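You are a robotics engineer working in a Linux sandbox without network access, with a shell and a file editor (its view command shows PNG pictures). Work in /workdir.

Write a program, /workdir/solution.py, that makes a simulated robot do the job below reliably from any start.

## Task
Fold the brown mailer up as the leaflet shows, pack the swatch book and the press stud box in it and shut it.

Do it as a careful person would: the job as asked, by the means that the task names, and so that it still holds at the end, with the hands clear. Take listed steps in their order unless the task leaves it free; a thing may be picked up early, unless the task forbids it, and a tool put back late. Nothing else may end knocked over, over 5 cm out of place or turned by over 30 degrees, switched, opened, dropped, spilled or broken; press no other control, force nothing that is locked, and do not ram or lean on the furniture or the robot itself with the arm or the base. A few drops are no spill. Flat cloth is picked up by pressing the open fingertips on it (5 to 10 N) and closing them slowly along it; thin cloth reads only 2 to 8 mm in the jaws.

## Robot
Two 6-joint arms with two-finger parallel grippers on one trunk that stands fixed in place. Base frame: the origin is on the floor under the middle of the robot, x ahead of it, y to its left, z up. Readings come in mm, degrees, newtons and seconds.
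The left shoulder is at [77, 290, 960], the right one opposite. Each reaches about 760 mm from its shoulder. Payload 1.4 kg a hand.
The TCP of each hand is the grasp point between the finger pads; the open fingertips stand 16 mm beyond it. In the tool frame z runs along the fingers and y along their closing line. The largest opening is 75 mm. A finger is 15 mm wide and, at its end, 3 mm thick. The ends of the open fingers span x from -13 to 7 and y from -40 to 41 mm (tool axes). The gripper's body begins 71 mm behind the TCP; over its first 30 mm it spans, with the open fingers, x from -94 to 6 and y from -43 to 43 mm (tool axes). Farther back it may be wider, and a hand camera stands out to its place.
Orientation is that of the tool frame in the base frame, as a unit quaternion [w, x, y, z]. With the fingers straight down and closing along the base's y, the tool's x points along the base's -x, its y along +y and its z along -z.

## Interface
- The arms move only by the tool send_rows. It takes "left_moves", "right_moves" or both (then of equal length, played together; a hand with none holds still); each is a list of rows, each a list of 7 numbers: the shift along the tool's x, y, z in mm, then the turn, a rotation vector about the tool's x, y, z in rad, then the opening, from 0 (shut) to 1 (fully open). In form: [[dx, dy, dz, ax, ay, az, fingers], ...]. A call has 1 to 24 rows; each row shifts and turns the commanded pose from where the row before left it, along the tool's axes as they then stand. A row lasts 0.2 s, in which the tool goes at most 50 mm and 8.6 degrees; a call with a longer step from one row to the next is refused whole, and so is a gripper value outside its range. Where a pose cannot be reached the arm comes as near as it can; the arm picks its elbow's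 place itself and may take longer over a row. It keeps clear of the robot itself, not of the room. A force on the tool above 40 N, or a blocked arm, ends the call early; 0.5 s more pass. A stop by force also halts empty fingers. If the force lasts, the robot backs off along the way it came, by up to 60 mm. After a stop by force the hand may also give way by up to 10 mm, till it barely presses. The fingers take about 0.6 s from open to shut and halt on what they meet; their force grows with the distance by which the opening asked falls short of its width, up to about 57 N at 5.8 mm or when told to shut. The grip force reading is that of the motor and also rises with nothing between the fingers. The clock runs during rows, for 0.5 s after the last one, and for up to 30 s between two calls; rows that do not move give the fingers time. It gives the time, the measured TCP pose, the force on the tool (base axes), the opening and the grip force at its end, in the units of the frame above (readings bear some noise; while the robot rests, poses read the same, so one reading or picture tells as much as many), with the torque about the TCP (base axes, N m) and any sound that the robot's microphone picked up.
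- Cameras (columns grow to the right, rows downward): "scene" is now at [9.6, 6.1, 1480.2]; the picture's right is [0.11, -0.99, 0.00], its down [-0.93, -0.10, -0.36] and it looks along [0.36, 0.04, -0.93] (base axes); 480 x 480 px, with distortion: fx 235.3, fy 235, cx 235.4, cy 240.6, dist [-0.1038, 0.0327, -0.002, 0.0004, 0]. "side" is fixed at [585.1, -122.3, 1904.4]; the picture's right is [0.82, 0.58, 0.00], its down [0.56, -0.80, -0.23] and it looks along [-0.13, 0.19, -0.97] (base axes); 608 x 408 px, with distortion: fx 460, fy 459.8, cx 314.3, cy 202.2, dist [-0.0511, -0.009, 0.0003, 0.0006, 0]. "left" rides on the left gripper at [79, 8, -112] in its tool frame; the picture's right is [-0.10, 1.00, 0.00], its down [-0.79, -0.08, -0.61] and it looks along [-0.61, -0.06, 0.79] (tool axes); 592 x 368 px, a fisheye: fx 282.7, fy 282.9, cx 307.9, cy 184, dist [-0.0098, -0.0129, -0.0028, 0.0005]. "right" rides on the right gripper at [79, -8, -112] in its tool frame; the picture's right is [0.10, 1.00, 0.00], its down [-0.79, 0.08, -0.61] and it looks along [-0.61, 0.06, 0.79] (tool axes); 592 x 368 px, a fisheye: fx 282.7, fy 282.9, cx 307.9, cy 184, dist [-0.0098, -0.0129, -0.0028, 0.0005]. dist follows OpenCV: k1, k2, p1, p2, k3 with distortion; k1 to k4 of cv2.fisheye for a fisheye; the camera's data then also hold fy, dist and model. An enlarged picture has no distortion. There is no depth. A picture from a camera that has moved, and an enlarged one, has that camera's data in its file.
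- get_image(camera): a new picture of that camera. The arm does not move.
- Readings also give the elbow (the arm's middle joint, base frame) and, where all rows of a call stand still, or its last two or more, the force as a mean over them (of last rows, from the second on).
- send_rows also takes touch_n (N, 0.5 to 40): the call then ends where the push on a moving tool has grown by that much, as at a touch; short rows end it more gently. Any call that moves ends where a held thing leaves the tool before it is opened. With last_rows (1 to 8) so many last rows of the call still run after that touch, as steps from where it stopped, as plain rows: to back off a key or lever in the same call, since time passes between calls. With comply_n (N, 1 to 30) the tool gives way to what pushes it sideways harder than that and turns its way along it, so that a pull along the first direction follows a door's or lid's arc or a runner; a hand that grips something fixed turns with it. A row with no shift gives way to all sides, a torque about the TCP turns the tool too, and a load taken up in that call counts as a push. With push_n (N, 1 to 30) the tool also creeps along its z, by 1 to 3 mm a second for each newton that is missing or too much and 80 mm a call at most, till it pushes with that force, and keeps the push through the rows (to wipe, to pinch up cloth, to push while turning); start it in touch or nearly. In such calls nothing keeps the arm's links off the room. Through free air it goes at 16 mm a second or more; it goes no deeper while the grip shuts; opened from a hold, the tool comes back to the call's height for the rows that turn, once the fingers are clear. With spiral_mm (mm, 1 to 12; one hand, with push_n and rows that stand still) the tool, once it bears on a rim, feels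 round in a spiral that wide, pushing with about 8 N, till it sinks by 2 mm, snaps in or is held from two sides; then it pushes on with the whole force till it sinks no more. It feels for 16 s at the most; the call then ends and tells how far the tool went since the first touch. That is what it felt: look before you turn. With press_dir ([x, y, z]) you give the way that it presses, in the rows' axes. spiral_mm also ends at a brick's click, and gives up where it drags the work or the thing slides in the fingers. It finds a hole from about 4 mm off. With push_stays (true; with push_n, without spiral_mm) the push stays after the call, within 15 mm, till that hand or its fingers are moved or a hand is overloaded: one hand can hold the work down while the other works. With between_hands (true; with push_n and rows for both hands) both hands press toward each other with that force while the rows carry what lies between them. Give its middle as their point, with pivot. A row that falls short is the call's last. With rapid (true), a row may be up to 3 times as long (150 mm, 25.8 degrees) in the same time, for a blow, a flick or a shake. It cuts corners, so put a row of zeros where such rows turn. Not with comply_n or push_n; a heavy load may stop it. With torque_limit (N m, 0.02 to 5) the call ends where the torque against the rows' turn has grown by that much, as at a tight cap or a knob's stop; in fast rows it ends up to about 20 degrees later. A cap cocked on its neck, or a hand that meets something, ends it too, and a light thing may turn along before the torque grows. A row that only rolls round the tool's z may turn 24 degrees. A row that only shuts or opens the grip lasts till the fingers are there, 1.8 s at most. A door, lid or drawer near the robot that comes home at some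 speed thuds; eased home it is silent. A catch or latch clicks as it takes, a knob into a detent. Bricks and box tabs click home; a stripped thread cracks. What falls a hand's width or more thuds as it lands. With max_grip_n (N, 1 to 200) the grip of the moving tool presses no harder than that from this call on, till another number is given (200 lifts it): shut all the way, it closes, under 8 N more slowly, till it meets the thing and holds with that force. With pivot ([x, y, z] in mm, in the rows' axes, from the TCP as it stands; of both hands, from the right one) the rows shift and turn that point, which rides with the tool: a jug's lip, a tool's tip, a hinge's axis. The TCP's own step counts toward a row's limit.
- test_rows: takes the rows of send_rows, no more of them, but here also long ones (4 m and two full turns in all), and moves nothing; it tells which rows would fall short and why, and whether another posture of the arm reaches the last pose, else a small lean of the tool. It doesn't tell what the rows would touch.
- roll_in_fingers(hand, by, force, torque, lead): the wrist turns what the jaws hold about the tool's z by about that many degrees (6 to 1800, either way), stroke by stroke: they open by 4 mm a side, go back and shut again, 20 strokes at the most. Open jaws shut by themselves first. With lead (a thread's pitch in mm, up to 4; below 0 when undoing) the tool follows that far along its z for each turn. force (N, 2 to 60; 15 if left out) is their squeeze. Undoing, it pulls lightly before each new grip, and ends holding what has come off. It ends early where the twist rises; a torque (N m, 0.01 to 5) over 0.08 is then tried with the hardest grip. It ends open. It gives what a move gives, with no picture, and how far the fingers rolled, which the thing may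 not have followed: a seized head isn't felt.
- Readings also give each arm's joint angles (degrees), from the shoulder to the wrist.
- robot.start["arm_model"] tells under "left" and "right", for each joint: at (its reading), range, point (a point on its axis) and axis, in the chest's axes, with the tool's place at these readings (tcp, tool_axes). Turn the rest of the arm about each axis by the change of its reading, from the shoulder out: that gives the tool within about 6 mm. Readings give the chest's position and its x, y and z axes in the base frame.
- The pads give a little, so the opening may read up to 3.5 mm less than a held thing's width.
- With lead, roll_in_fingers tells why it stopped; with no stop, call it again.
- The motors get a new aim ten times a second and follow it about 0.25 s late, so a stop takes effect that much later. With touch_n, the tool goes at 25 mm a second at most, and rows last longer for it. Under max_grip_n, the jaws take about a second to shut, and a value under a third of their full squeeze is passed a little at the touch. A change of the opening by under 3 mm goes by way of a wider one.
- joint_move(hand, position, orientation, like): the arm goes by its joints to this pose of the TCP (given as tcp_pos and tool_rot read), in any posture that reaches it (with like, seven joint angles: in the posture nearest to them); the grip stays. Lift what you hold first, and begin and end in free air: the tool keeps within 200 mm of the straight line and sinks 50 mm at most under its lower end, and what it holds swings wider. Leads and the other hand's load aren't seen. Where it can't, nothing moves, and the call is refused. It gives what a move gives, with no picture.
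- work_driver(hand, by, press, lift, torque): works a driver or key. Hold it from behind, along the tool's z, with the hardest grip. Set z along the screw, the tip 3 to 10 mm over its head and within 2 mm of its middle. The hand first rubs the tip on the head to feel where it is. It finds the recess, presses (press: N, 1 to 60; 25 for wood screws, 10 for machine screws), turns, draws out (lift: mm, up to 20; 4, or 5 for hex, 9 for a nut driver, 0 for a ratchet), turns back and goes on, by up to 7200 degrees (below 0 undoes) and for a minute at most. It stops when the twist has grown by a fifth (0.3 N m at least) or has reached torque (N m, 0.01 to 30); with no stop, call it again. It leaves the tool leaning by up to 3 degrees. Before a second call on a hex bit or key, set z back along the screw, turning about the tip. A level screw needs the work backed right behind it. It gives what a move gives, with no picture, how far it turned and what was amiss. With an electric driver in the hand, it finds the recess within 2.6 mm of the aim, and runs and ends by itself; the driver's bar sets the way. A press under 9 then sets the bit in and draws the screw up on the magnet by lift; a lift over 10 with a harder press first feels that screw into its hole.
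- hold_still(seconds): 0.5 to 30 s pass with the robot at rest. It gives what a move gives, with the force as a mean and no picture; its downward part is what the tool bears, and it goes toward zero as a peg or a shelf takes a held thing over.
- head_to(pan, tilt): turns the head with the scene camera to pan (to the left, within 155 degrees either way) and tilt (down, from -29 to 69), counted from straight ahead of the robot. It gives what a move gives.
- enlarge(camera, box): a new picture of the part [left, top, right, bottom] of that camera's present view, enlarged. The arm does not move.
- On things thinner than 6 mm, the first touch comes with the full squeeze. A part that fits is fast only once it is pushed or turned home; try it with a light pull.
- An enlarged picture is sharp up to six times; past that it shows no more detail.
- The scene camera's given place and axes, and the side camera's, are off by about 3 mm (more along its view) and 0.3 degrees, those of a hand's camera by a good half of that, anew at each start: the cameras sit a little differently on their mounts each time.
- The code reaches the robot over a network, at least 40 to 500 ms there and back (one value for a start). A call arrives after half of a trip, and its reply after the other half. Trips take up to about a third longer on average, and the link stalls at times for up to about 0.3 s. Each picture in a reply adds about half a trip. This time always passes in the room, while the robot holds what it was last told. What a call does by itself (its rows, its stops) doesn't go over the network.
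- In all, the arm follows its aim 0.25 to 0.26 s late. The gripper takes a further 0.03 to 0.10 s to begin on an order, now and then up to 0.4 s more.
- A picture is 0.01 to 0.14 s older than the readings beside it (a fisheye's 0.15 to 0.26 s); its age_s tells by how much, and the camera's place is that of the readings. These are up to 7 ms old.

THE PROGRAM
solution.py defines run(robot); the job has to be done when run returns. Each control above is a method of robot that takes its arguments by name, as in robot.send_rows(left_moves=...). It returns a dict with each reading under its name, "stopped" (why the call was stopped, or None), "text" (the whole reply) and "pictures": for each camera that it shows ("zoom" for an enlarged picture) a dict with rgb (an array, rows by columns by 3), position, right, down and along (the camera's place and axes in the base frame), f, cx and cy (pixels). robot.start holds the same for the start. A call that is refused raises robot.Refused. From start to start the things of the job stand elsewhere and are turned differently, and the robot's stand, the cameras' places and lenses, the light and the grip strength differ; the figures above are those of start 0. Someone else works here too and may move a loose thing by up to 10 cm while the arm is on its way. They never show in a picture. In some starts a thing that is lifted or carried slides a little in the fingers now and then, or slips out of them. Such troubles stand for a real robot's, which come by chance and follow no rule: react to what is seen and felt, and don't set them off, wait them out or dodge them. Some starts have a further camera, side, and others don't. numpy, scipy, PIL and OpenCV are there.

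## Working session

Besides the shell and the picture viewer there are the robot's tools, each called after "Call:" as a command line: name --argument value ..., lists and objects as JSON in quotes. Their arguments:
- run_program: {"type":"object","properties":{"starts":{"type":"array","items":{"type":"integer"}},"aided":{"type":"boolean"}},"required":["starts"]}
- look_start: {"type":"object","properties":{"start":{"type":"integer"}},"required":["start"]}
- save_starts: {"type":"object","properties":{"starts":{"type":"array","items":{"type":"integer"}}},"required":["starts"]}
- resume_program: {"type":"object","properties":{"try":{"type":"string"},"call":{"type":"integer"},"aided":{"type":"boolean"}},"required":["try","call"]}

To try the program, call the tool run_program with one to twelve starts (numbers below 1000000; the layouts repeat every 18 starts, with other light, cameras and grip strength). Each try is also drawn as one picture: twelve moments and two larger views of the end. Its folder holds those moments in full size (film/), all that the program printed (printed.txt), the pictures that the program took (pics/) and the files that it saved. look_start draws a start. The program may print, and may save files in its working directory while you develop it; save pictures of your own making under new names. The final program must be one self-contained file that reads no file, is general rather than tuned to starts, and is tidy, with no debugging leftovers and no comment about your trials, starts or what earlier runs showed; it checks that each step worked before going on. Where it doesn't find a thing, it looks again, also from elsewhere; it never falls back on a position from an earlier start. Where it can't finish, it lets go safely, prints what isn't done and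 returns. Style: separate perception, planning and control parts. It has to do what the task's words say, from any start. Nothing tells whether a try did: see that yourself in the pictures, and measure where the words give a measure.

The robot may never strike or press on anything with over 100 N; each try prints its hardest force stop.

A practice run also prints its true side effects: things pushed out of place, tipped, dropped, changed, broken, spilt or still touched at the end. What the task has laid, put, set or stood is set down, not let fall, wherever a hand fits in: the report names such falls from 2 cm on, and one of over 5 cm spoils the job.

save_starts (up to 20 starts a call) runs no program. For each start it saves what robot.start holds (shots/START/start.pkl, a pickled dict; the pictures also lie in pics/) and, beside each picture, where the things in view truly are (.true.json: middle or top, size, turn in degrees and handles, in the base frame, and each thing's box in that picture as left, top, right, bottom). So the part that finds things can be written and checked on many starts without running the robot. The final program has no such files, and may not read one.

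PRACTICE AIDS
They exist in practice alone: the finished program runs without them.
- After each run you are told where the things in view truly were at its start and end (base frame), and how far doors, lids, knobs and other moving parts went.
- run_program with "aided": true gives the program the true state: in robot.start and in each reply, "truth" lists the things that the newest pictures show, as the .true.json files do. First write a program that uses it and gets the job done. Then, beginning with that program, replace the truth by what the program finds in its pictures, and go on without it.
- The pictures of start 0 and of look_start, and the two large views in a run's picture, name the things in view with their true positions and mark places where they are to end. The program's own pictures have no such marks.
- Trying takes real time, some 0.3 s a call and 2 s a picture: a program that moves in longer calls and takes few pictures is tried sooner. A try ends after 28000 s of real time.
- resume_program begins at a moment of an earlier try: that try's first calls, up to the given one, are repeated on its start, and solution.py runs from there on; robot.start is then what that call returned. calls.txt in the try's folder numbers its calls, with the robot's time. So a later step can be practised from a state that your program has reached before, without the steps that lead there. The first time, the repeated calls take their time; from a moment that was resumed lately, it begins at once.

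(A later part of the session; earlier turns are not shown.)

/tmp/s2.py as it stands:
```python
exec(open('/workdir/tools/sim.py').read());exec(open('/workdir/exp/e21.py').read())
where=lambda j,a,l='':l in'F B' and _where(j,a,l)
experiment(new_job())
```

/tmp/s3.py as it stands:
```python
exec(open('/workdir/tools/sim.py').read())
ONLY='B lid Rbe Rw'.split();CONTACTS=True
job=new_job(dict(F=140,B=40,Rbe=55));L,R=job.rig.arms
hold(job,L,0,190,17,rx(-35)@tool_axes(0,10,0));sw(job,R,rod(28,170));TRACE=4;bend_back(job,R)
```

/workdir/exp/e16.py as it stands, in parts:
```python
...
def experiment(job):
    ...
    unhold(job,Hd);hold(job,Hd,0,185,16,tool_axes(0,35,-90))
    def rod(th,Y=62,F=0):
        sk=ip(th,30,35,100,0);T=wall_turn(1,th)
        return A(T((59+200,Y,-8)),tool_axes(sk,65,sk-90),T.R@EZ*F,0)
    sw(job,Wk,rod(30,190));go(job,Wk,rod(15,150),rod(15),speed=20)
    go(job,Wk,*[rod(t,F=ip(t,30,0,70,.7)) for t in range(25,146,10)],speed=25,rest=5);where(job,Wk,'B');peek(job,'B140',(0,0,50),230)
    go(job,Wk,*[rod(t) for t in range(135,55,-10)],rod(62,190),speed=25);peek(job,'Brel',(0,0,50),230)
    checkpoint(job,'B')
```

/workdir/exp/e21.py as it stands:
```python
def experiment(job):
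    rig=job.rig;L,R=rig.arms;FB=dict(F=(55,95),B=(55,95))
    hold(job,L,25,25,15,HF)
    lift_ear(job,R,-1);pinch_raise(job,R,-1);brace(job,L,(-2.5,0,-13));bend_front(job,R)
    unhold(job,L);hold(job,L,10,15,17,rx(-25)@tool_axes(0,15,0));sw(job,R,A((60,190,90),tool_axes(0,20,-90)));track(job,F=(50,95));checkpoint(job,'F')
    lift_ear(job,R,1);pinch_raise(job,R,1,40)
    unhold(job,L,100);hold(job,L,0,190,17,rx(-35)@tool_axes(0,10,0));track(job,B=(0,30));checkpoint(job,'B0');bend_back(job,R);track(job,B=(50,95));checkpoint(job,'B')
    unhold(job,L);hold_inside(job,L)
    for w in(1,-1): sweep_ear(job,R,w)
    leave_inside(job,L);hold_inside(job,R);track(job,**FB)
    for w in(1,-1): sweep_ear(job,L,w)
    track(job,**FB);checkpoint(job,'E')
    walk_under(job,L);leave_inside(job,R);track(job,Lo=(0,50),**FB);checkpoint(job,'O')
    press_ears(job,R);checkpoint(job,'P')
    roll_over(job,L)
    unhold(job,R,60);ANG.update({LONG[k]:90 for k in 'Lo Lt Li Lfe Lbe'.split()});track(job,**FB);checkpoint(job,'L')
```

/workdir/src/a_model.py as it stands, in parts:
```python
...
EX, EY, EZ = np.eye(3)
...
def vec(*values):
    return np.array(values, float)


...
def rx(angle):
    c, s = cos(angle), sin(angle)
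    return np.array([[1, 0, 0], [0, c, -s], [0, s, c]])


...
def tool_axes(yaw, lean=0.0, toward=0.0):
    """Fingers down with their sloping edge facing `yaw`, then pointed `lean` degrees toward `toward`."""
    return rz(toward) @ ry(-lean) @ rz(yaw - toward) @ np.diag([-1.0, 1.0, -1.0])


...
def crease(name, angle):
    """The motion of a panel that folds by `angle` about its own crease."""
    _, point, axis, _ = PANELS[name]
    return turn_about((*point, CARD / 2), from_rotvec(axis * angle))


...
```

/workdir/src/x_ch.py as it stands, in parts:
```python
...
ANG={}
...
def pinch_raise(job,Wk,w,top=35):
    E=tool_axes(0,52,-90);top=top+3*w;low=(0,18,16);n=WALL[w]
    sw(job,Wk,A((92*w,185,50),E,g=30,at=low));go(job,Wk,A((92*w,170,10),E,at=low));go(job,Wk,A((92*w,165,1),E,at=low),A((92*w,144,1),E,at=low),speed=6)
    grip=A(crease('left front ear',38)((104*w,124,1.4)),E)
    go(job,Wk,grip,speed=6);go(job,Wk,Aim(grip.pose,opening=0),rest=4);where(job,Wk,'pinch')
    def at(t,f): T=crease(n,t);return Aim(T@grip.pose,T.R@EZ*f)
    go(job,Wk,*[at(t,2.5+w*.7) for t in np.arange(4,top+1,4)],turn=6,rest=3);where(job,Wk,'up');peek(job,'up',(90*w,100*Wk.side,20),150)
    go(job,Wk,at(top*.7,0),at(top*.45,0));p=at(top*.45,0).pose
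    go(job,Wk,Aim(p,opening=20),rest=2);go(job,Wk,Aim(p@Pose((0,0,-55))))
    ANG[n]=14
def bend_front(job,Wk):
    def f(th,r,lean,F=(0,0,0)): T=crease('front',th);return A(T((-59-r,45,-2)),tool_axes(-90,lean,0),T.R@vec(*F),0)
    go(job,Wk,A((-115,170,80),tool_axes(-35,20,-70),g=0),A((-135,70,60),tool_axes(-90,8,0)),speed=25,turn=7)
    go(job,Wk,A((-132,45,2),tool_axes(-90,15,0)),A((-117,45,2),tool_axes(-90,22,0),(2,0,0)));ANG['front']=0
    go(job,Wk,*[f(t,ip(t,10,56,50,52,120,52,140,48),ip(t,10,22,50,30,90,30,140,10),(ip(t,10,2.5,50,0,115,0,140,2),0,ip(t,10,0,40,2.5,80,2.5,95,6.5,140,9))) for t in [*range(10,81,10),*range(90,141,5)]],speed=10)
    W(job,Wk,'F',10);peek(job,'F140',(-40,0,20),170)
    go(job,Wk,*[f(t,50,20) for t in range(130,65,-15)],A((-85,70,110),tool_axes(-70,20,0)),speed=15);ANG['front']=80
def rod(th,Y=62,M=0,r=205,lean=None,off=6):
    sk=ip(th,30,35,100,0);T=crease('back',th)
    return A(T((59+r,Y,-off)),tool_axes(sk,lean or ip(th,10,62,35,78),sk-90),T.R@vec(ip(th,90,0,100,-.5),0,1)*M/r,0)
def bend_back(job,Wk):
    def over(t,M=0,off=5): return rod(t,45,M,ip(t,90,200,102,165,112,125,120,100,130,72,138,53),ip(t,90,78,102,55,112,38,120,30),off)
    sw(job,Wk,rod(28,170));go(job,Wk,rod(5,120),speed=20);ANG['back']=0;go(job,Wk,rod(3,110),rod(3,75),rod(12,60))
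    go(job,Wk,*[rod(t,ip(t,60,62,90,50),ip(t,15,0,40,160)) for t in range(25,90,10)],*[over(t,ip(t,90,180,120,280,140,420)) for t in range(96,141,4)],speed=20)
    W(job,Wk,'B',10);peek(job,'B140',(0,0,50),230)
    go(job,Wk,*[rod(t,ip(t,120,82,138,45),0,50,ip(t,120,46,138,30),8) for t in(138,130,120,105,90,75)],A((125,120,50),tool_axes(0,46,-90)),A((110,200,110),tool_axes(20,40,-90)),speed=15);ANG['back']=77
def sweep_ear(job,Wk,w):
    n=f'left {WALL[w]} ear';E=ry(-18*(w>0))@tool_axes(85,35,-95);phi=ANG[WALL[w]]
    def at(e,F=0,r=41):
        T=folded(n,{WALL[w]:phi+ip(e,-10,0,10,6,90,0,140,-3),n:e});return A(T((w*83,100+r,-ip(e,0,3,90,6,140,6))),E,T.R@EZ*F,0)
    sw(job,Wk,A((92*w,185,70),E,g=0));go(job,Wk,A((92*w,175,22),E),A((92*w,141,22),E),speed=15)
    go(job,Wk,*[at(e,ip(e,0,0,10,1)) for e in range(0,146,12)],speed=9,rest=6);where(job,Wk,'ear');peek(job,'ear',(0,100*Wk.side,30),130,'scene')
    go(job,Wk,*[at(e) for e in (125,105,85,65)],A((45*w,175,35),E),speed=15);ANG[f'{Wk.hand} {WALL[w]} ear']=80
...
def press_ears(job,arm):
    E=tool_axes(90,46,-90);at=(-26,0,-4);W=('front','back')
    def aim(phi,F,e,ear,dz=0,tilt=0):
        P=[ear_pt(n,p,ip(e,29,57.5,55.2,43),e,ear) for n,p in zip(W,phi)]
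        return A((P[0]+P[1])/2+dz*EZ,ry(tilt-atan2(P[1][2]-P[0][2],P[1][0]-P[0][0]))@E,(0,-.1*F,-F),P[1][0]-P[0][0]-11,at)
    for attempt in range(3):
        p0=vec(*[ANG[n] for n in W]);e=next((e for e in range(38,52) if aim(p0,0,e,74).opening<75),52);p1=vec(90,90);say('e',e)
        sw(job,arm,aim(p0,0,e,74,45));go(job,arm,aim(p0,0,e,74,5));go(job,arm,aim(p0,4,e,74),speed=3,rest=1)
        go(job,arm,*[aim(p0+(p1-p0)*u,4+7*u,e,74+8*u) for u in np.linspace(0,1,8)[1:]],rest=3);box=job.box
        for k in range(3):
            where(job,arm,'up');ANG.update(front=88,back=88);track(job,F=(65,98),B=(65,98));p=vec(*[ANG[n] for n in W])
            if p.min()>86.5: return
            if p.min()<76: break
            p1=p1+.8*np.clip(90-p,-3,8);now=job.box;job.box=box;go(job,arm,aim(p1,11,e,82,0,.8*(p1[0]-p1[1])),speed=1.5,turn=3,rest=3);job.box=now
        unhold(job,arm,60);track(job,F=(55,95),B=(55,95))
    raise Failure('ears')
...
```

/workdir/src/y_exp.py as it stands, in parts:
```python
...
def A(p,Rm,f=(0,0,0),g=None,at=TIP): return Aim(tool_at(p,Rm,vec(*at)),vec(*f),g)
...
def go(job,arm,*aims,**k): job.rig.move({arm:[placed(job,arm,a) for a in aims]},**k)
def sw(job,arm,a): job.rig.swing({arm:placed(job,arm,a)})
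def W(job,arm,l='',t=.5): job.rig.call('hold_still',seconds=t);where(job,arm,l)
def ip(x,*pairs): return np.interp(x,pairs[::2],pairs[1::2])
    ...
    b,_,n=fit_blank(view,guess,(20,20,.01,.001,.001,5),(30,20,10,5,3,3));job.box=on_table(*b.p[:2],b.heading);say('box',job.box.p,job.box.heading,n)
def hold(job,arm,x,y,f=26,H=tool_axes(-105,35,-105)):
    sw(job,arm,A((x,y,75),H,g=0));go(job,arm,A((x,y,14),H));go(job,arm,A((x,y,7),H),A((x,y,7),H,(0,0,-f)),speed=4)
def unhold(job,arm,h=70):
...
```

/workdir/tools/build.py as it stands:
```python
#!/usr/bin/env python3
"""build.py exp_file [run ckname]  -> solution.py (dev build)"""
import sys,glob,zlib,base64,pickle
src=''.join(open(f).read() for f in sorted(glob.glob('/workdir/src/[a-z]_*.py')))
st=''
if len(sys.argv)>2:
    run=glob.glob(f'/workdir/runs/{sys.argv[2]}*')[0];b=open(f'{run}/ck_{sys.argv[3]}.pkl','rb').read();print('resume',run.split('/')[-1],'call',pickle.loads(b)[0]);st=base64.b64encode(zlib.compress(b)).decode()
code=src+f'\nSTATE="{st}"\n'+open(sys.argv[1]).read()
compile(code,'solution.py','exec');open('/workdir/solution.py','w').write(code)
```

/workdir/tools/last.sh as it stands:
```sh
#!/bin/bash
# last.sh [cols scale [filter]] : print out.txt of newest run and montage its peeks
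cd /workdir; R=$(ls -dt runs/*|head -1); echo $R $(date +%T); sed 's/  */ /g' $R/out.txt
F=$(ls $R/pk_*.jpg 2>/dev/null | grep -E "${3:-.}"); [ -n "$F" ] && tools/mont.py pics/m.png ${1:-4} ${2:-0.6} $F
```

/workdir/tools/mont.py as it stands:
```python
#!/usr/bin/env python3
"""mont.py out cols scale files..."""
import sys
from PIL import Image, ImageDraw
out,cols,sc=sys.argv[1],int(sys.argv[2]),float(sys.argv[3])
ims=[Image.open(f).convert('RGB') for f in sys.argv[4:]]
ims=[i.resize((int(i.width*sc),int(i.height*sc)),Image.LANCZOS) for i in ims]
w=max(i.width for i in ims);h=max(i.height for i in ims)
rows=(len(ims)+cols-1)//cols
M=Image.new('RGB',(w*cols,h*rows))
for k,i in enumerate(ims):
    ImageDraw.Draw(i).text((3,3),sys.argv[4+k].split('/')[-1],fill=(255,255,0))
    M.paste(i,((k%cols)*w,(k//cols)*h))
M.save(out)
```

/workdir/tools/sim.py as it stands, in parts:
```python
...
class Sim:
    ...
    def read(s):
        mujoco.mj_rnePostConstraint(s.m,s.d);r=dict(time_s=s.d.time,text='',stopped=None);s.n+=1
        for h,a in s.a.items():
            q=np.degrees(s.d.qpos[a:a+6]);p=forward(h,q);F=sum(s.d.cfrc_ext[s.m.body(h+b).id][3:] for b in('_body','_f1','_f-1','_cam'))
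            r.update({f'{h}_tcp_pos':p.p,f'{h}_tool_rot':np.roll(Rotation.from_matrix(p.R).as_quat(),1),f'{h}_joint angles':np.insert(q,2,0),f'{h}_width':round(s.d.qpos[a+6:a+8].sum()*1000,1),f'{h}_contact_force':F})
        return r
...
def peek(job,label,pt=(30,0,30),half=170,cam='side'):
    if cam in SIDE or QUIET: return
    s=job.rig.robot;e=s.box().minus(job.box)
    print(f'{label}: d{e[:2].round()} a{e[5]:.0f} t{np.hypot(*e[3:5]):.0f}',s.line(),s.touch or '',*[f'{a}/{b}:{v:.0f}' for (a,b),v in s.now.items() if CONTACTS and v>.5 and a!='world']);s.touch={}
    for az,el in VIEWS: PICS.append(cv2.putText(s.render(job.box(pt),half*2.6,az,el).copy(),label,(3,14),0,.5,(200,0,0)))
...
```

```bash
cd /workdir && python3 - <<'E'
s=open('src/x_ch.py').read()
s=s.replace("rod(t,ip(t,12,60,40,30),ip(t,15,0,40,160))","rod(t,ip(t,60,62,90,50),ip(t,15,0,40,160))")
s=s.replace("go(job,Wk,*[over(t,off=8) for t in range(138,89,-8)],rod(75,45),rod(65,60),rod(62,170),speed=30)","go(job,Wk,*[rod(t,ip(t,120,82,138,45),0,50,ip(t,120,46,138,30),8) for t in(138,130,120,105,90,75)],A((125,120,50),tool_axes(0,46,-90)),A((110,200,110),tool_axes(20,40,-90)),speed=15)")
open('src/x_ch.py','w').write(s)
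E
python3 /tmp/s3.py 2>&1 | tail -19 | cut -c1-130; tools/dry.py exp/e21.py 016 canon 2>&1| grep -E "margin|dry|Err"
```

```text
~ B=11 Rbe=24 [-0.  0.] 0 [ 260. -132.   37.]
~ B=11 Rbe=24 [-0.  0.] 0 [263. -89.   6.]
~ B=15 Rbe=24 [0. 0.] 0 right_body/Rw:1.7 [267. -71.  31.]
~ B=30 lid=3 Rbe=24 Rw=3 [-0.  0.] 0 right_body/Rw:1.5 [248. -70.  90.]
~ B=38 lid=6 Rbe=24 [-3.  1.] -1 tuck/right_f1:1.0 [209. -81. 122.]
~ B=59 lid=7 Rbe=24 [-4.  1.] -1 tuck/right_f1:1.3 Lbe/Lo:1.0 [151. -80. 164.]
~ B=80 lid=7 Rbe=24 [-5.  1.] -1 Lfe/Lo:0.4 tuck/right_f1:1.2 Lbe/Lo:0.4 [ 87. -71. 179.]
~ B=94 lid=8 Rbe=24 [-6. -0.] -2 lid/right_f-1:1.4 Rbe/Ro:1.5 [ 41. -42. 167.]
~ B=101 lid=10 Rbe=23 [-7. -0.] -2 lid/right_f-1:2.2 Rbe/Ro:3.9 [ 28. -43. 134.]
~ B=113 lid=16 Rbe=18 [-7. -0.] -2 Lbe/Lo:1.3 Rbe/Ro:4.5 [ 21. -42.  87.]
~ B=140 lid=24 Rbe=-8 [-7. -0.] -2 floor/Lbe:48.9 floor/Rbe:47.4 F/Rw:0.4 lid/right_f-1:12.1 Lbe/Lo:14.5 Rbe/Ro:8.3 [  3. -48.  47
    r B tip [ -0.2 -45.4  45.8] err [-22.7  -0.4   5.3] F [ -0.2   1.1 -11.5] w -1.7
B140: d[-7. -0.] a-2 t0 B=140 lid=21 Rbe=-9 {('right_body', 'Rw'): 1.9} floor/Lbe:49 floor/Rbe:47 lid/right_f-1:11 Lbe/Lo:14 Rbe/R
~ B=128 lid=8 [-7. -0.] -2 B/right_f-1:4.8 Rbe/Ro:0.8 [ 30. -43.  51.]
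~ B=97 lid=7 Rbe=4 [-9. -0.] -2 [ 62. -77.  51.]
~ B=81 lid=6 Rbe=4 [-10.  -0.] -3 [ 88. -79.  47.]
~ B=78 lid=6 Rbe=4 [-10.  -0.] -3 [ 148. -109.   51.]
~ B=77 lid=6 Rbe=4 [-10.  -0.] -3 [ 136. -156.   82.]
[3] ['l'] margin 16 [-17.   7. 105.  72.  86. -15.] hands 99 cmd 99 low 73 jump 5 plate 129  LEAF 7
[11] ['l'] margin 27 [  2.  47. 105.  14.  55.  91.] hands 99 cmd 99 low 18 jump 2 plate 210  LEAF -4
[11] ['l'] margin 14 [ 14.  38. 121.   0.  59. 104.] hands 65 cmd 80 low 19 jump 3 plate 171  LEAF 4
[15] ['l'] margin 42 [ 31.  22. 133.  -8.  95.  39.] hands 99 cmd 99 low 17 jump 3 plate 57 (3, 'left front ear', array([  6.,  12., -29.])) 
[15] ['l'] margin 48 [ 36.  28. 127.   0. 108.  36.] hands 99 cmd 99 low 12 jump 1 plate 60 (0, 'left front ear', array([  0.,   6., -34.])) 
[15] ['l'] margin 48 [ 36.  28. 127.   0. 108.  36.] hands 99 cmd 99 low 13 jump 0 plate 58 (2, 'left front ear', array([  6.,   4., -29.])) 
dry ok, time 271
```

```bash
cd /workdir && python3 - <<'E'
s=open('src/x_ch.py').read()
a=s.index("def bend_back");b=s.index("def sweep_ear")
s=s[:a]+'''def bend_back(job,Wk):
    def over(t,M=0,off=5): return rod(t,40,M,ip(t,84,200,96,135),ip(t,84,78,96,65,120,50),off)
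    sw(job,Wk,rod(28,170));go(job,Wk,rod(5,120),speed=20);ANG['back']=0;go(job,Wk,rod(3,110),rod(3,75),rod(12,60))
    go(job,Wk,*[rod(t,ip(t,30,58,80,45),ip(t,15,0,40,160)) for t in range(25,80,10)],*[over(t,ip(t,90,180,100,260)) for t in range(84,145,4)],speed=20)
    W(job,Wk,'B',1);peek(job,'B140',(0,0,50),230);W(job,Wk,'B',19);peek(job,'B140',(0,0,50),230)
    go(job,Wk,*[rod(t,50,0,ip(t,110,200,140,135),ip(t,110,75,140,50),8) for t in range(140,69,-10)],rod(65,170),speed=25);ANG['back']=77
'''+s[b:]
s=s.replace("T.R@vec(ip(th,90,0,100,-.5),0,1)*M/r","T.R@vec(ip(th,80,0,84,-.6,100,-.6,110,-.3),0,1)*M/r").replace("W(job,Wk,'F',10)","W(job,Wk,'F',15)")
open('src/x_ch.py','w').write(s)
s=open('src/y_exp.py').read().replace("H=tool_axes(-105,35,-105)):\n    sw(job,arm,A((x,y,75),H,g=0))","H=tool_axes(-105,35,-105),g=0):\n    sw(job,arm,A((x,y,75),H,g=g))");open('src/y_exp.py','w').write(s)
for f in('exp/e21.py','/tmp/s3.py'):
    s=open(f).read().replace("hold(job,L,0,190,17,rx(-35)@tool_axes(0,10,0))","hold(job,L,0,176,18,tool_axes(90,33,-90),72)");open(f,'w').write(s)
E
python3 /tmp/s3.py 2>&1 | tail -19 | cut -c1-130; tools/dry.py exp/e21.py 016 canon 2>&1| grep -E "margin|dry|Err"
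```

```text
~ B=11 Rbe=24 [-0. -0.] 0 [263. -89.   6.]
~ B=15 Rbe=24 [0. 0.] 0 right_body/Rw:1.8 [267. -71.  31.]
~ B=29 lid=3 Rbe=24 Rw=2 [0. 0.] 0 tuck/right_f1:0.3 right_body/Rw:2.3 [250. -71.  89.]
~ B=42 lid=7 Rbe=24 [-1.  1.] 0 tuck/right_f1:1.3 [208. -71. 135.]
~ B=62 lid=8 Rbe=24 [-1.  1.] 0 tuck/right_f1:1.2 Lbe/Lo:1.0 [148. -68. 172.]
~ B=81 lid=7 Rbe=24 [-2.  0.] 0 Lfe/Lo:0.5 tuck/right_f1:1.1 [ 86. -56. 180.]
~ B=83 lid=15 Rbe=24 [-2.  0.] -1 lid/right_f-1:6.9 tuck/right_f-1:3.7 [ 61. -42. 170.]
~ B=96 lid=28 Rbe=23 [-2.  0.] -1 lid/right_f-1:1.8 Rbe/Ro:2.3 [ 17. -38. 132.]
~ B=106 lid=37 Rbe=23 [-3.  0.] -1 lid/right_f-1:2.2 Rbe/Ro:5.0 [-14. -40. 112.]
~ B=110 lid=55 Rbe=23 [-3.  0.] -1 lid/right_f-1:2.0 Lbe/Lo:0.6 Rbe/Ro:5.4 [-37. -43.  84.]
    r B tip [-41.9 -41.4  85.5] err [ 4.6 -1.4 -0.5] F [-1.5 -0.2 -1.4] w -1.6
B140: d[-3.  0.] a-1 t1 B=109 lid=58 Rbe=21 {('right_body', 'Rw'): 4.0} lid/right_f-1:2 Lbe/Lo:1 Rbe/Ro:4 Li/left_f1:9 Li/left_f-1
    r B tip [-46.3 -41.6  84.5] err [ 0.1 -1.6 -1.5] F [-0.   0.4 -1.8] w -1.6
B140: d[-5.  0.] a-1 t1 B=111 lid=55 Rbe=11  lid/right_f-1:2 Rbe/Ro:3 Li/left_f1:9 Li/left_f-1:10
~ B=96 lid=42 Rbe=15 [-5.  0.] -1 Rbe/Ro:0.4 [-19. -52. 137.]
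~ B=78 lid=36 Rbe=21 [-5.  0.] -1 [ 22. -50. 195.]
~ B=64 lid=30 Rbe=21 [-5.  0.] -1 [ 85. -49. 200.]
~ B=53 lid=25 Rbe=21 [-5.  0.] -1 [145. -62. 185.]
~ B=53 lid=25 Rbe=21 [-5.  0.] -1 [ 165. -161.  186.]
[3] ['l'] margin 16 [-17.   7. 105.  72.  86. -15.] hands 99 cmd 99 low 73 jump 5 plate 129  LEAF 7
[11] ['l'] margin 27 [  2.  47. 105.  14.  55.  91.] hands 99 cmd 99 low 18 jump 2 plate 210  LEAF -4
[11] ['l'] margin 14 [ 14.  38. 121.   0.  59. 104.] hands 65 cmd 80 low 19 jump 3 plate 171  LEAF 4
[15] ['l'] margin 42 [ 31.  22. 133.  -8.  95.  39.] hands 99 cmd 99 low 17 jump 3 plate 57 (3, 'left front ear', array([  6.,  12., -29.])) 
[15] ['l'] margin 48 [ 36.  28. 127.   0. 108.  36.] hands 99 cmd 99 low 12 jump 1 plate 60 (0, 'left front ear', array([  0.,   6., -34.])) 
[15] ['l'] margin 48 [ 36.  28. 127.   0. 108.  36.] hands 99 cmd 99 low 13 jump 0 plate 58 (2, 'left front ear', array([  6.,   4., -29.])) 
dry ok, time 270
```

```bash
cd /workdir && python3 - <<'E'
s=open('src/x_ch.py').read()
a=s.index("def rod(");b=s.index("def sweep_ear")
s=s[:a]+'''def rod(th,Y=62,F=0):
    sk=ip(th,30,35,100,8);T=crease('back',th)
    return A(T((59+ip(th,20,205,60,190),Y,-6)),tool_axes(sk,ip(th,10,62,35,78),sk-90),T.R@EZ*F,0)
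def bend_back(job,Wk):
    sw(job,Wk,rod(28,170));go(job,Wk,rod(5,120),speed=20);ANG['back']=0;go(job,Wk,rod(3,110),rod(3,75),rod(12,60))
    go(job,Wk,*[rod(t,ip(t,30,58,70,42),ip(t,15,0,40,1.1)) for t in range(27,148,10)],speed=22)
    W(job,Wk,'B',1);peek(job,'B140',(0,0,50),230);W(job,Wk,'B',19);peek(job,'B140',(0,0,50),230)
    go(job,Wk,*[rod(t,50) for t in range(140,69,-10)],rod(68,170),speed=30);ANG['back']=77
'''+s[b:]
s=s.replace("""    ANG[n]=14
""","""    go(job,Wk,A((82*w,146,45),E,g=0,at=(0,3,16)));go(job,Wk,A((82*w,146,3),E,(0,0,-1.5),at=(0,3,16)),speed=8,rest=8);peek(job,'flat',(90*w,100*Wk.side,20),150);go(job,Wk,A((88*w,175,55),E))
    ANG[n]=14
""").replace("ip(t,10,0,40,2.5,80,2.5,95,6.5,140,9)","ip(t,10,0,40,2.5,80,3.5,95,4.5,130,5,140,8)")
open('src/x_ch.py','w').write(s)
E
time python3 /tmp/s2.py 2>&1 | tail -42 | grep -v -E "^ear|^t90|^i70|^end" | cut -c1-150; tools/build.py exp/e21.py 016 canon
```

```text
up: d[ 0. -0.] a-6 t0 F=28 Rfe=41 
flat: d[-2. -4.] a-8 t0 F=6 
    r F tip [-29.9 -53.3  32. ] err [-5.4 -8.3 -2.9] F [ 4.2  0.4 -6.5] w -1.7
F140: d[ 4. -8.] a-4 t0 F=137 Lfe=-3 Rfe=-3 
track: d[ 4. -8.] a-4 t0 F=78 Rfe=9 
up: d[-1.  4.] a-1 t0 F=76 B=40 Rfe=10 Rbe=37 
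flat: d[0. 3.] a-1 t0 F=76 B=3 Rfe=10 
track: d[0. 2.] a-1 t0 F=76 B=11 Rfe=10 Rbe=12 
    r B tip [-94.5 -44.5 108.6] err [ 1.8 -2.5 -2.6] F [-1.1  2.2 -0.9] w -1.5
B140: d[-10.   1.] a-3 t0 F=76 B=132 lid=20 Rfe=10 Rw=2 {('right_body', 'Rw'): 3.2}
    r B tip [-98.  -43.4 110. ] err [-1.7 -1.4 -1.2] F [-0.   2.1 -1.4] w -1.6
B140: d[-12.   2.] a-4 t0 F=76 B=131 lid=20 Rfe=10 {('right_body', 'Rw'): 1.4}
track: d[-13.   2.] a-4 t0 F=76 B=69 lid=5 Rfe=10 Rbe=11 
track: d[0. 0.] a0 t0 F=74 B=66 lid=5 Rfe=80 Rbe=80 
track: d[ 0. -0.] a-0 t0 F=74 B=66 lid=5 Lfe=80 Lbe=80 Rfe=80 Rbe=80 
outer: d[-0. -0.] a-0 t0 F=74 B=66 lid=5 Lfe=81 Lbe=80 Lo=65 Lt=8 Li=6 Rfe=80 Rbe=80 
track: d[ 0. -0.] a-0 t0 F=74 B=66 lid=5 Lfe=80 Lbe=80 Lo=28 Rfe=80 Rbe=80 
e 38
track: d[0. 0.] a0 t0 F=89 B=87 lid=5 Lfe=83 Lbe=80 Lo=22 Rfe=87 Rbe=87 
pinch: d[-0.  0.] a0 t0 F=90 B=88 lid=5 Lfe=90 Lbe=90 Lo=90 Lt=83 Li=97 Rfe=84 Rbe=85 
track: d[-0.  0.] a0 t0 F=88 B=85 lid=5 Lfe=89 Lbe=89 Lo=89 Lt=82 Li=97 Rfe=80 Rbe=80 
resume 016_start13 call 58
real	1m17.271s
user	1m17.179s
sys	0m0.057s
```

```bash
cd /workdir && sed -i 's/for t in range(27,148,10)\]/for t in range(25,146,10)]/' src/x_ch.py && sed -i 's/for attempt in range(3):/for attempt in range(1):/' src/x_ch.py && tools/build.py exp/e21.py 016 canon
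```

```text
resume 016_start13 call 58
```

Call:
resume_program --try "016_start13" --call 58 --aided true

```text
start 13: the program ran to its end; ended at 417 s after 124 calls; force stops 0; side effects: none; picture: runs/032_start13/film.png
truly, at the start (base frame, mm): brown mailer middle [373.0, 2.0, 741.0], turned -81.0 degrees; swatch book middle [355.0, 390.0, 748.0], turned 65.0 degrees; brown mailer inside top [377.0, 2.0, 743.0], turned -81.0 degrees; press stud box middle [308.0, -296.0, 749.0], turned 6.0 degrees; brown mailer left wall top middle [347.0, 168.0, 741.0], turned to 0.0 degrees (shut 90.0, open 0.0); brown mailer left inner wall middle [342.0, 200.0, 741.0], turned to 0.0 degrees (shut 90.0, open 0.0); brown mailer left outer wall middle [353.0, 134.0, 741.0], turned to -0.0 degrees (shut 90.0, open 0.0); brown mailer left back ear middle [441.0, 140.0, 741.0], turned to 0.0 degrees (shut 90.0, open 0.0); brown mailer left front ear middle [267.0, 113.0, 741.0], turned to -0.0 degrees (shut 90.0, open 0.0); brown mailer right front ear middle [305.0, -136.0, 741.0], turned to -0.0 degrees (shut 90.0, open 0.0); brown mailer right outer wall middle [394.0, -131.0, 741.0], turned to -0.0 degrees (shut 90.0, open 0.0); brown mailer right wall top middle [399.0, -164.0, 741.0], turned to 0.0 degrees (shut 90.0, open 0.0); brown mailer front wall middle [285.0, -12.0, 741.0], turned to 0.0 degrees (shut 90.0, open 0.0); brown mailer left lid wing middle [532.0, 142.0, 741.0], turned to 0.0 degrees (shut 90.0, open 0.0); brown mailer right inner wall middle [404.0, -197.0, 741.0], turned to 0.0 degrees (shut 90.0, open 0.0); brown mailer back wall middle [462.0, 15.0, 741.0], turned to -0.0 degrees (shut 90.0, open 0.0)
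truly, at the end (base frame, mm): brown mailer middle [394.0, 0.0, 741.0], turned -88.0 degrees; swatch book middle [356.0, 390.0, 748.0], turned 65.0 degrees; brown mailer inside top [398.0, 0.0, 743.0], turned -88.0 degrees; press stud box middle [308.0, -296.0, 749.0], turned 6.0 degrees; brown mailer left inner wall middle [387.0, 193.0, 778.0], turned to 1.1 degrees (shut 90.0, open 0.0); brown mailer right lid wing middle [479.0, -112.0, 859.0], turned to 1.1 degrees (shut 90.0, open 0.0); brown mailer left wall top middle [388.0, 163.0, 765.0], turned to 1.0 degrees (shut 90.0, open 0.0); brown mailer right front ear middle [361.0, -106.0, 773.0], turned to 79.9 degrees (shut 90.0, open 0.0); brown mailer right back ear middle [437.0, -105.0, 775.0], turned to 75.6 degrees (shut 90.0, open 0.0); brown mailer lid middle [475.0, 3.0, 858.0], turned to -0.8 degrees (shut 90.0, open 0.0); brown mailer left outer wall middle [389.0, 131.0, 753.0], turned to 21.4 degrees (shut 90.0, open 0.0); brown mailer right outer wall middle [399.0, -134.0, 742.0], turned to 0.1 degrees (shut 90.0, open 0.0); brown mailer front wall middle [332.0, -3.0, 772.0], turned to 83.4 degrees (shut 90.0, open 0.0); brown mailer back wall middle [458.0, 2.0, 772.0], turned to 79.9 degrees (shut 90.0, open 0.0); brown mailer tuck flap middle [490.0, 3.0, 941.0], turned to 1.0 degrees (shut 90.0, open 0.0); brown mailer right wall top middle [400.0, -168.0, 742.0], turned to 1.1 degrees (shut 90.0, open 0.0)
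truly, parts that move: brown mailer left wall top turns from 90 (shut) to 0 (open) degrees: 0 at the start, -0.8 to 8.2 on the way, 1 at the end; brown mailer left inner wall turns from 90 (shut) to 0 (open) degrees: 0 at the start, 0 to 7.2 on the way, 1.1 at the end; brown mailer left outer wall turns from 90 (shut) to 0 (open) degrees: -0 at the start, -0 to 63.1 on the way, 21.4 at the end; brown mailer left back ear turns from 90 (shut) to 0 (open) degrees: 0 at the start, -4.6 to 140.3 on the way, 75.7 at the end; brown mailer left front ear turns from 90 (shut) to 0 (open) degrees: -0 at the start, -9.8 to 145.8 on the way, 79 at the end; brown mailer right front ear turns from 90 (shut) to 0 (open) degrees: -0 at the start, -11.3 to 147.6 on the way, 79.9 at the end; brown mailer right outer wall turns from 90 (shut) to 0 (open) degrees: -0 at the start, -1.8 to 0.1 on the way, 0.1 at the end; brown mailer right wall top turns from 90 (shut) to 0 (open) degrees: 0 at the start, 0 to 1.3 on the way, 1.1 at the end
```

```bash
cd /workdir && tools/last.sh 4 0.6 'track|end|_h' | grep -v -E " ear | h box" | cut -c1-140
```

```text
runs/032_start13 18:54:51
 r pinch tip [-102.1 -120. 16.3] err [ 1.9 -1.1 0.2] F [-0.5 0.2 0.1] w 2.0
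 r up tip [ -87.8 -119.9 38. ] err [ 1.6 -1. 0.2] F [2.3 0.1 0.2] w 2.0
[73] up box d[-3. 2. 1.] a0 t0 F=32 Rfe=38
[79] flat box d[-3. 2. 1.] a0 t0 F=6
 r F tip [-20.7 -45.9 35.4] err [ 3.7 -0.9 0.5] F [ 3.5 0.8 -6.2] w 0.0
[86] F140 box d[-1. 1. 1.] a1 t0 F=140 Lfe=-10 Rfe=-11 Rt=1
[93] track [397.1 -3.5] 2.12 [ 0. -1. 0.] 0.84/377 F=67(83)
== CK F call 93 t 200.5
 r pinch tip [ 101.6 -121.4 17.7] err [-2.4 -2.5 1.5] F [ 2.3 0.5 -1.3] w 2.0
 r up tip [ 83.3 -122. 41.7] err [-0.7 -3.1 0. ] F [-2.1 2.2 1.3] w 2.0
[105] up box d[-3. 3. 1.] a-0 t0 B=40 F=83 Lfe=-1 Rbe=38 Rfe=-2 Rt=1
[111] flat box d[-3. 3. 1.] a-0 t0 B=6 F=83 Lfe=-1 Rfe=-2 Rt=1
[117] track [397. -3.] 1.81 [ 0. -0. -0.] 0.85/534 F=67(83) B=12 Rbe=1(7)
== CK B0 call 117 t 250.3
 r B tip [-88.2 -44.1 115.8] err [ 4.1 -2.1 -0.7] F [-0.9 1.5 -1.6] w 0.0
[124] B140 box d[-3. 2. 2.] a0 t0 F=83 Lbe=-3 Rfe=-2 Rw=1 lid=13 tuck=1
 r B tip [-89.7 -43.4 115.1] err [ 2.7 -1.4 -1.5] F [-1. 1.2 -1.4] w 0.0
[126] B140 box d[-3. 2. 2.] a0 t0 F=83 Lbe=-5 Rfe=-2 Rw=1 lid=12 tuck=1
[128] track [396.9 -3. ] 1.84 [ 0. 0. -0.] 0.80/552 F=67(83) B=81
== CK B call 128 t 292.1
[152] track [396.5 -2.5] 1.89 [-0. 0. -0.] 0.83/407 F=67(72) B=73 Rfe=80 Rbe=80(76)
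[163] track [396.5 -2.4] 1.81 [-0. 1. -0.] 0.87/444 F=67(71) B=72 Lfe=80 Lbe=78(76) Rfe=81 Rbe=80(76)
== CK E call 163 t 373.7
 l touch tip [ -1.2 247.8 2.3] err [-3.2 0.9 0.7] F [ 1.6 -4. -3.4] w 59.6
 l outer tip [ 0.5 148.7 100.2] err [0.5 2.5 1.6] F [-0.4 -1.1 0.8] w 59.8
[169] outer box d[-2. 1. 1.] a0 t0 B=72 F=71 Lbe=79 Lfe=79 Li=7 Lo=63 Lt=8 Rbe=76 Rfe=80
[173] track [396.7 -2.5] 1.78 [-0. 1. -0.] 0.90/627 F=69 B=72 Lfe=80 Lbe=75 Lo=28 Rfe=80 Rbe=79(76)
== CK O call 173 t 399.6
e 38
 r up tip [ 2.3 -78.5 59.8] err [ 2.3 -5.7 1. ] F [ 1.4 3.2 -15.7] w 31.2
[178] track [397.1 -2.5] 1.85 [ 0. 0. -0.] 0.94/518 F=87 B=83 Lfe=80 Lbe=75 Lo=27 Rfe=81 Rbe=79(77)
 r up tip [ 0.6 -77.8 57.2] err [ 2.4 -4.9 1. ] F [ 1.8 2.9 -14.3] w 24.2
[180] track [397. 0.8] 2.02 [0. 4. 0.] 0.79/529 F=68(89) B=85 Lfe=80 Lbe=75 Lo=24(20) Rfe=82 Rbe=79
[182] track [397.4 -1.9] 1.99 [ 1. 0. -0.] 0.86/548 F=67(83) B=80 Lfe=80 Lbe=75 Lo=23 Lt=-3(1) Rfe=83(80) Rbe=79(76)
Traceback (most recent call last):
 File "solution.py", line 1093, in run
 experiment(job)
 ~~~~~~~~~~^^^^^
 File "solution.py", line 1112, in experiment
 press_ears(job,R);checkpoint(job,'P')
 ~~~~~~~~~~^^^^^^^
 File "solution.py", line 982, in press_ears
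 raise Failure('ears')
<run_path>.Failure: ears
```

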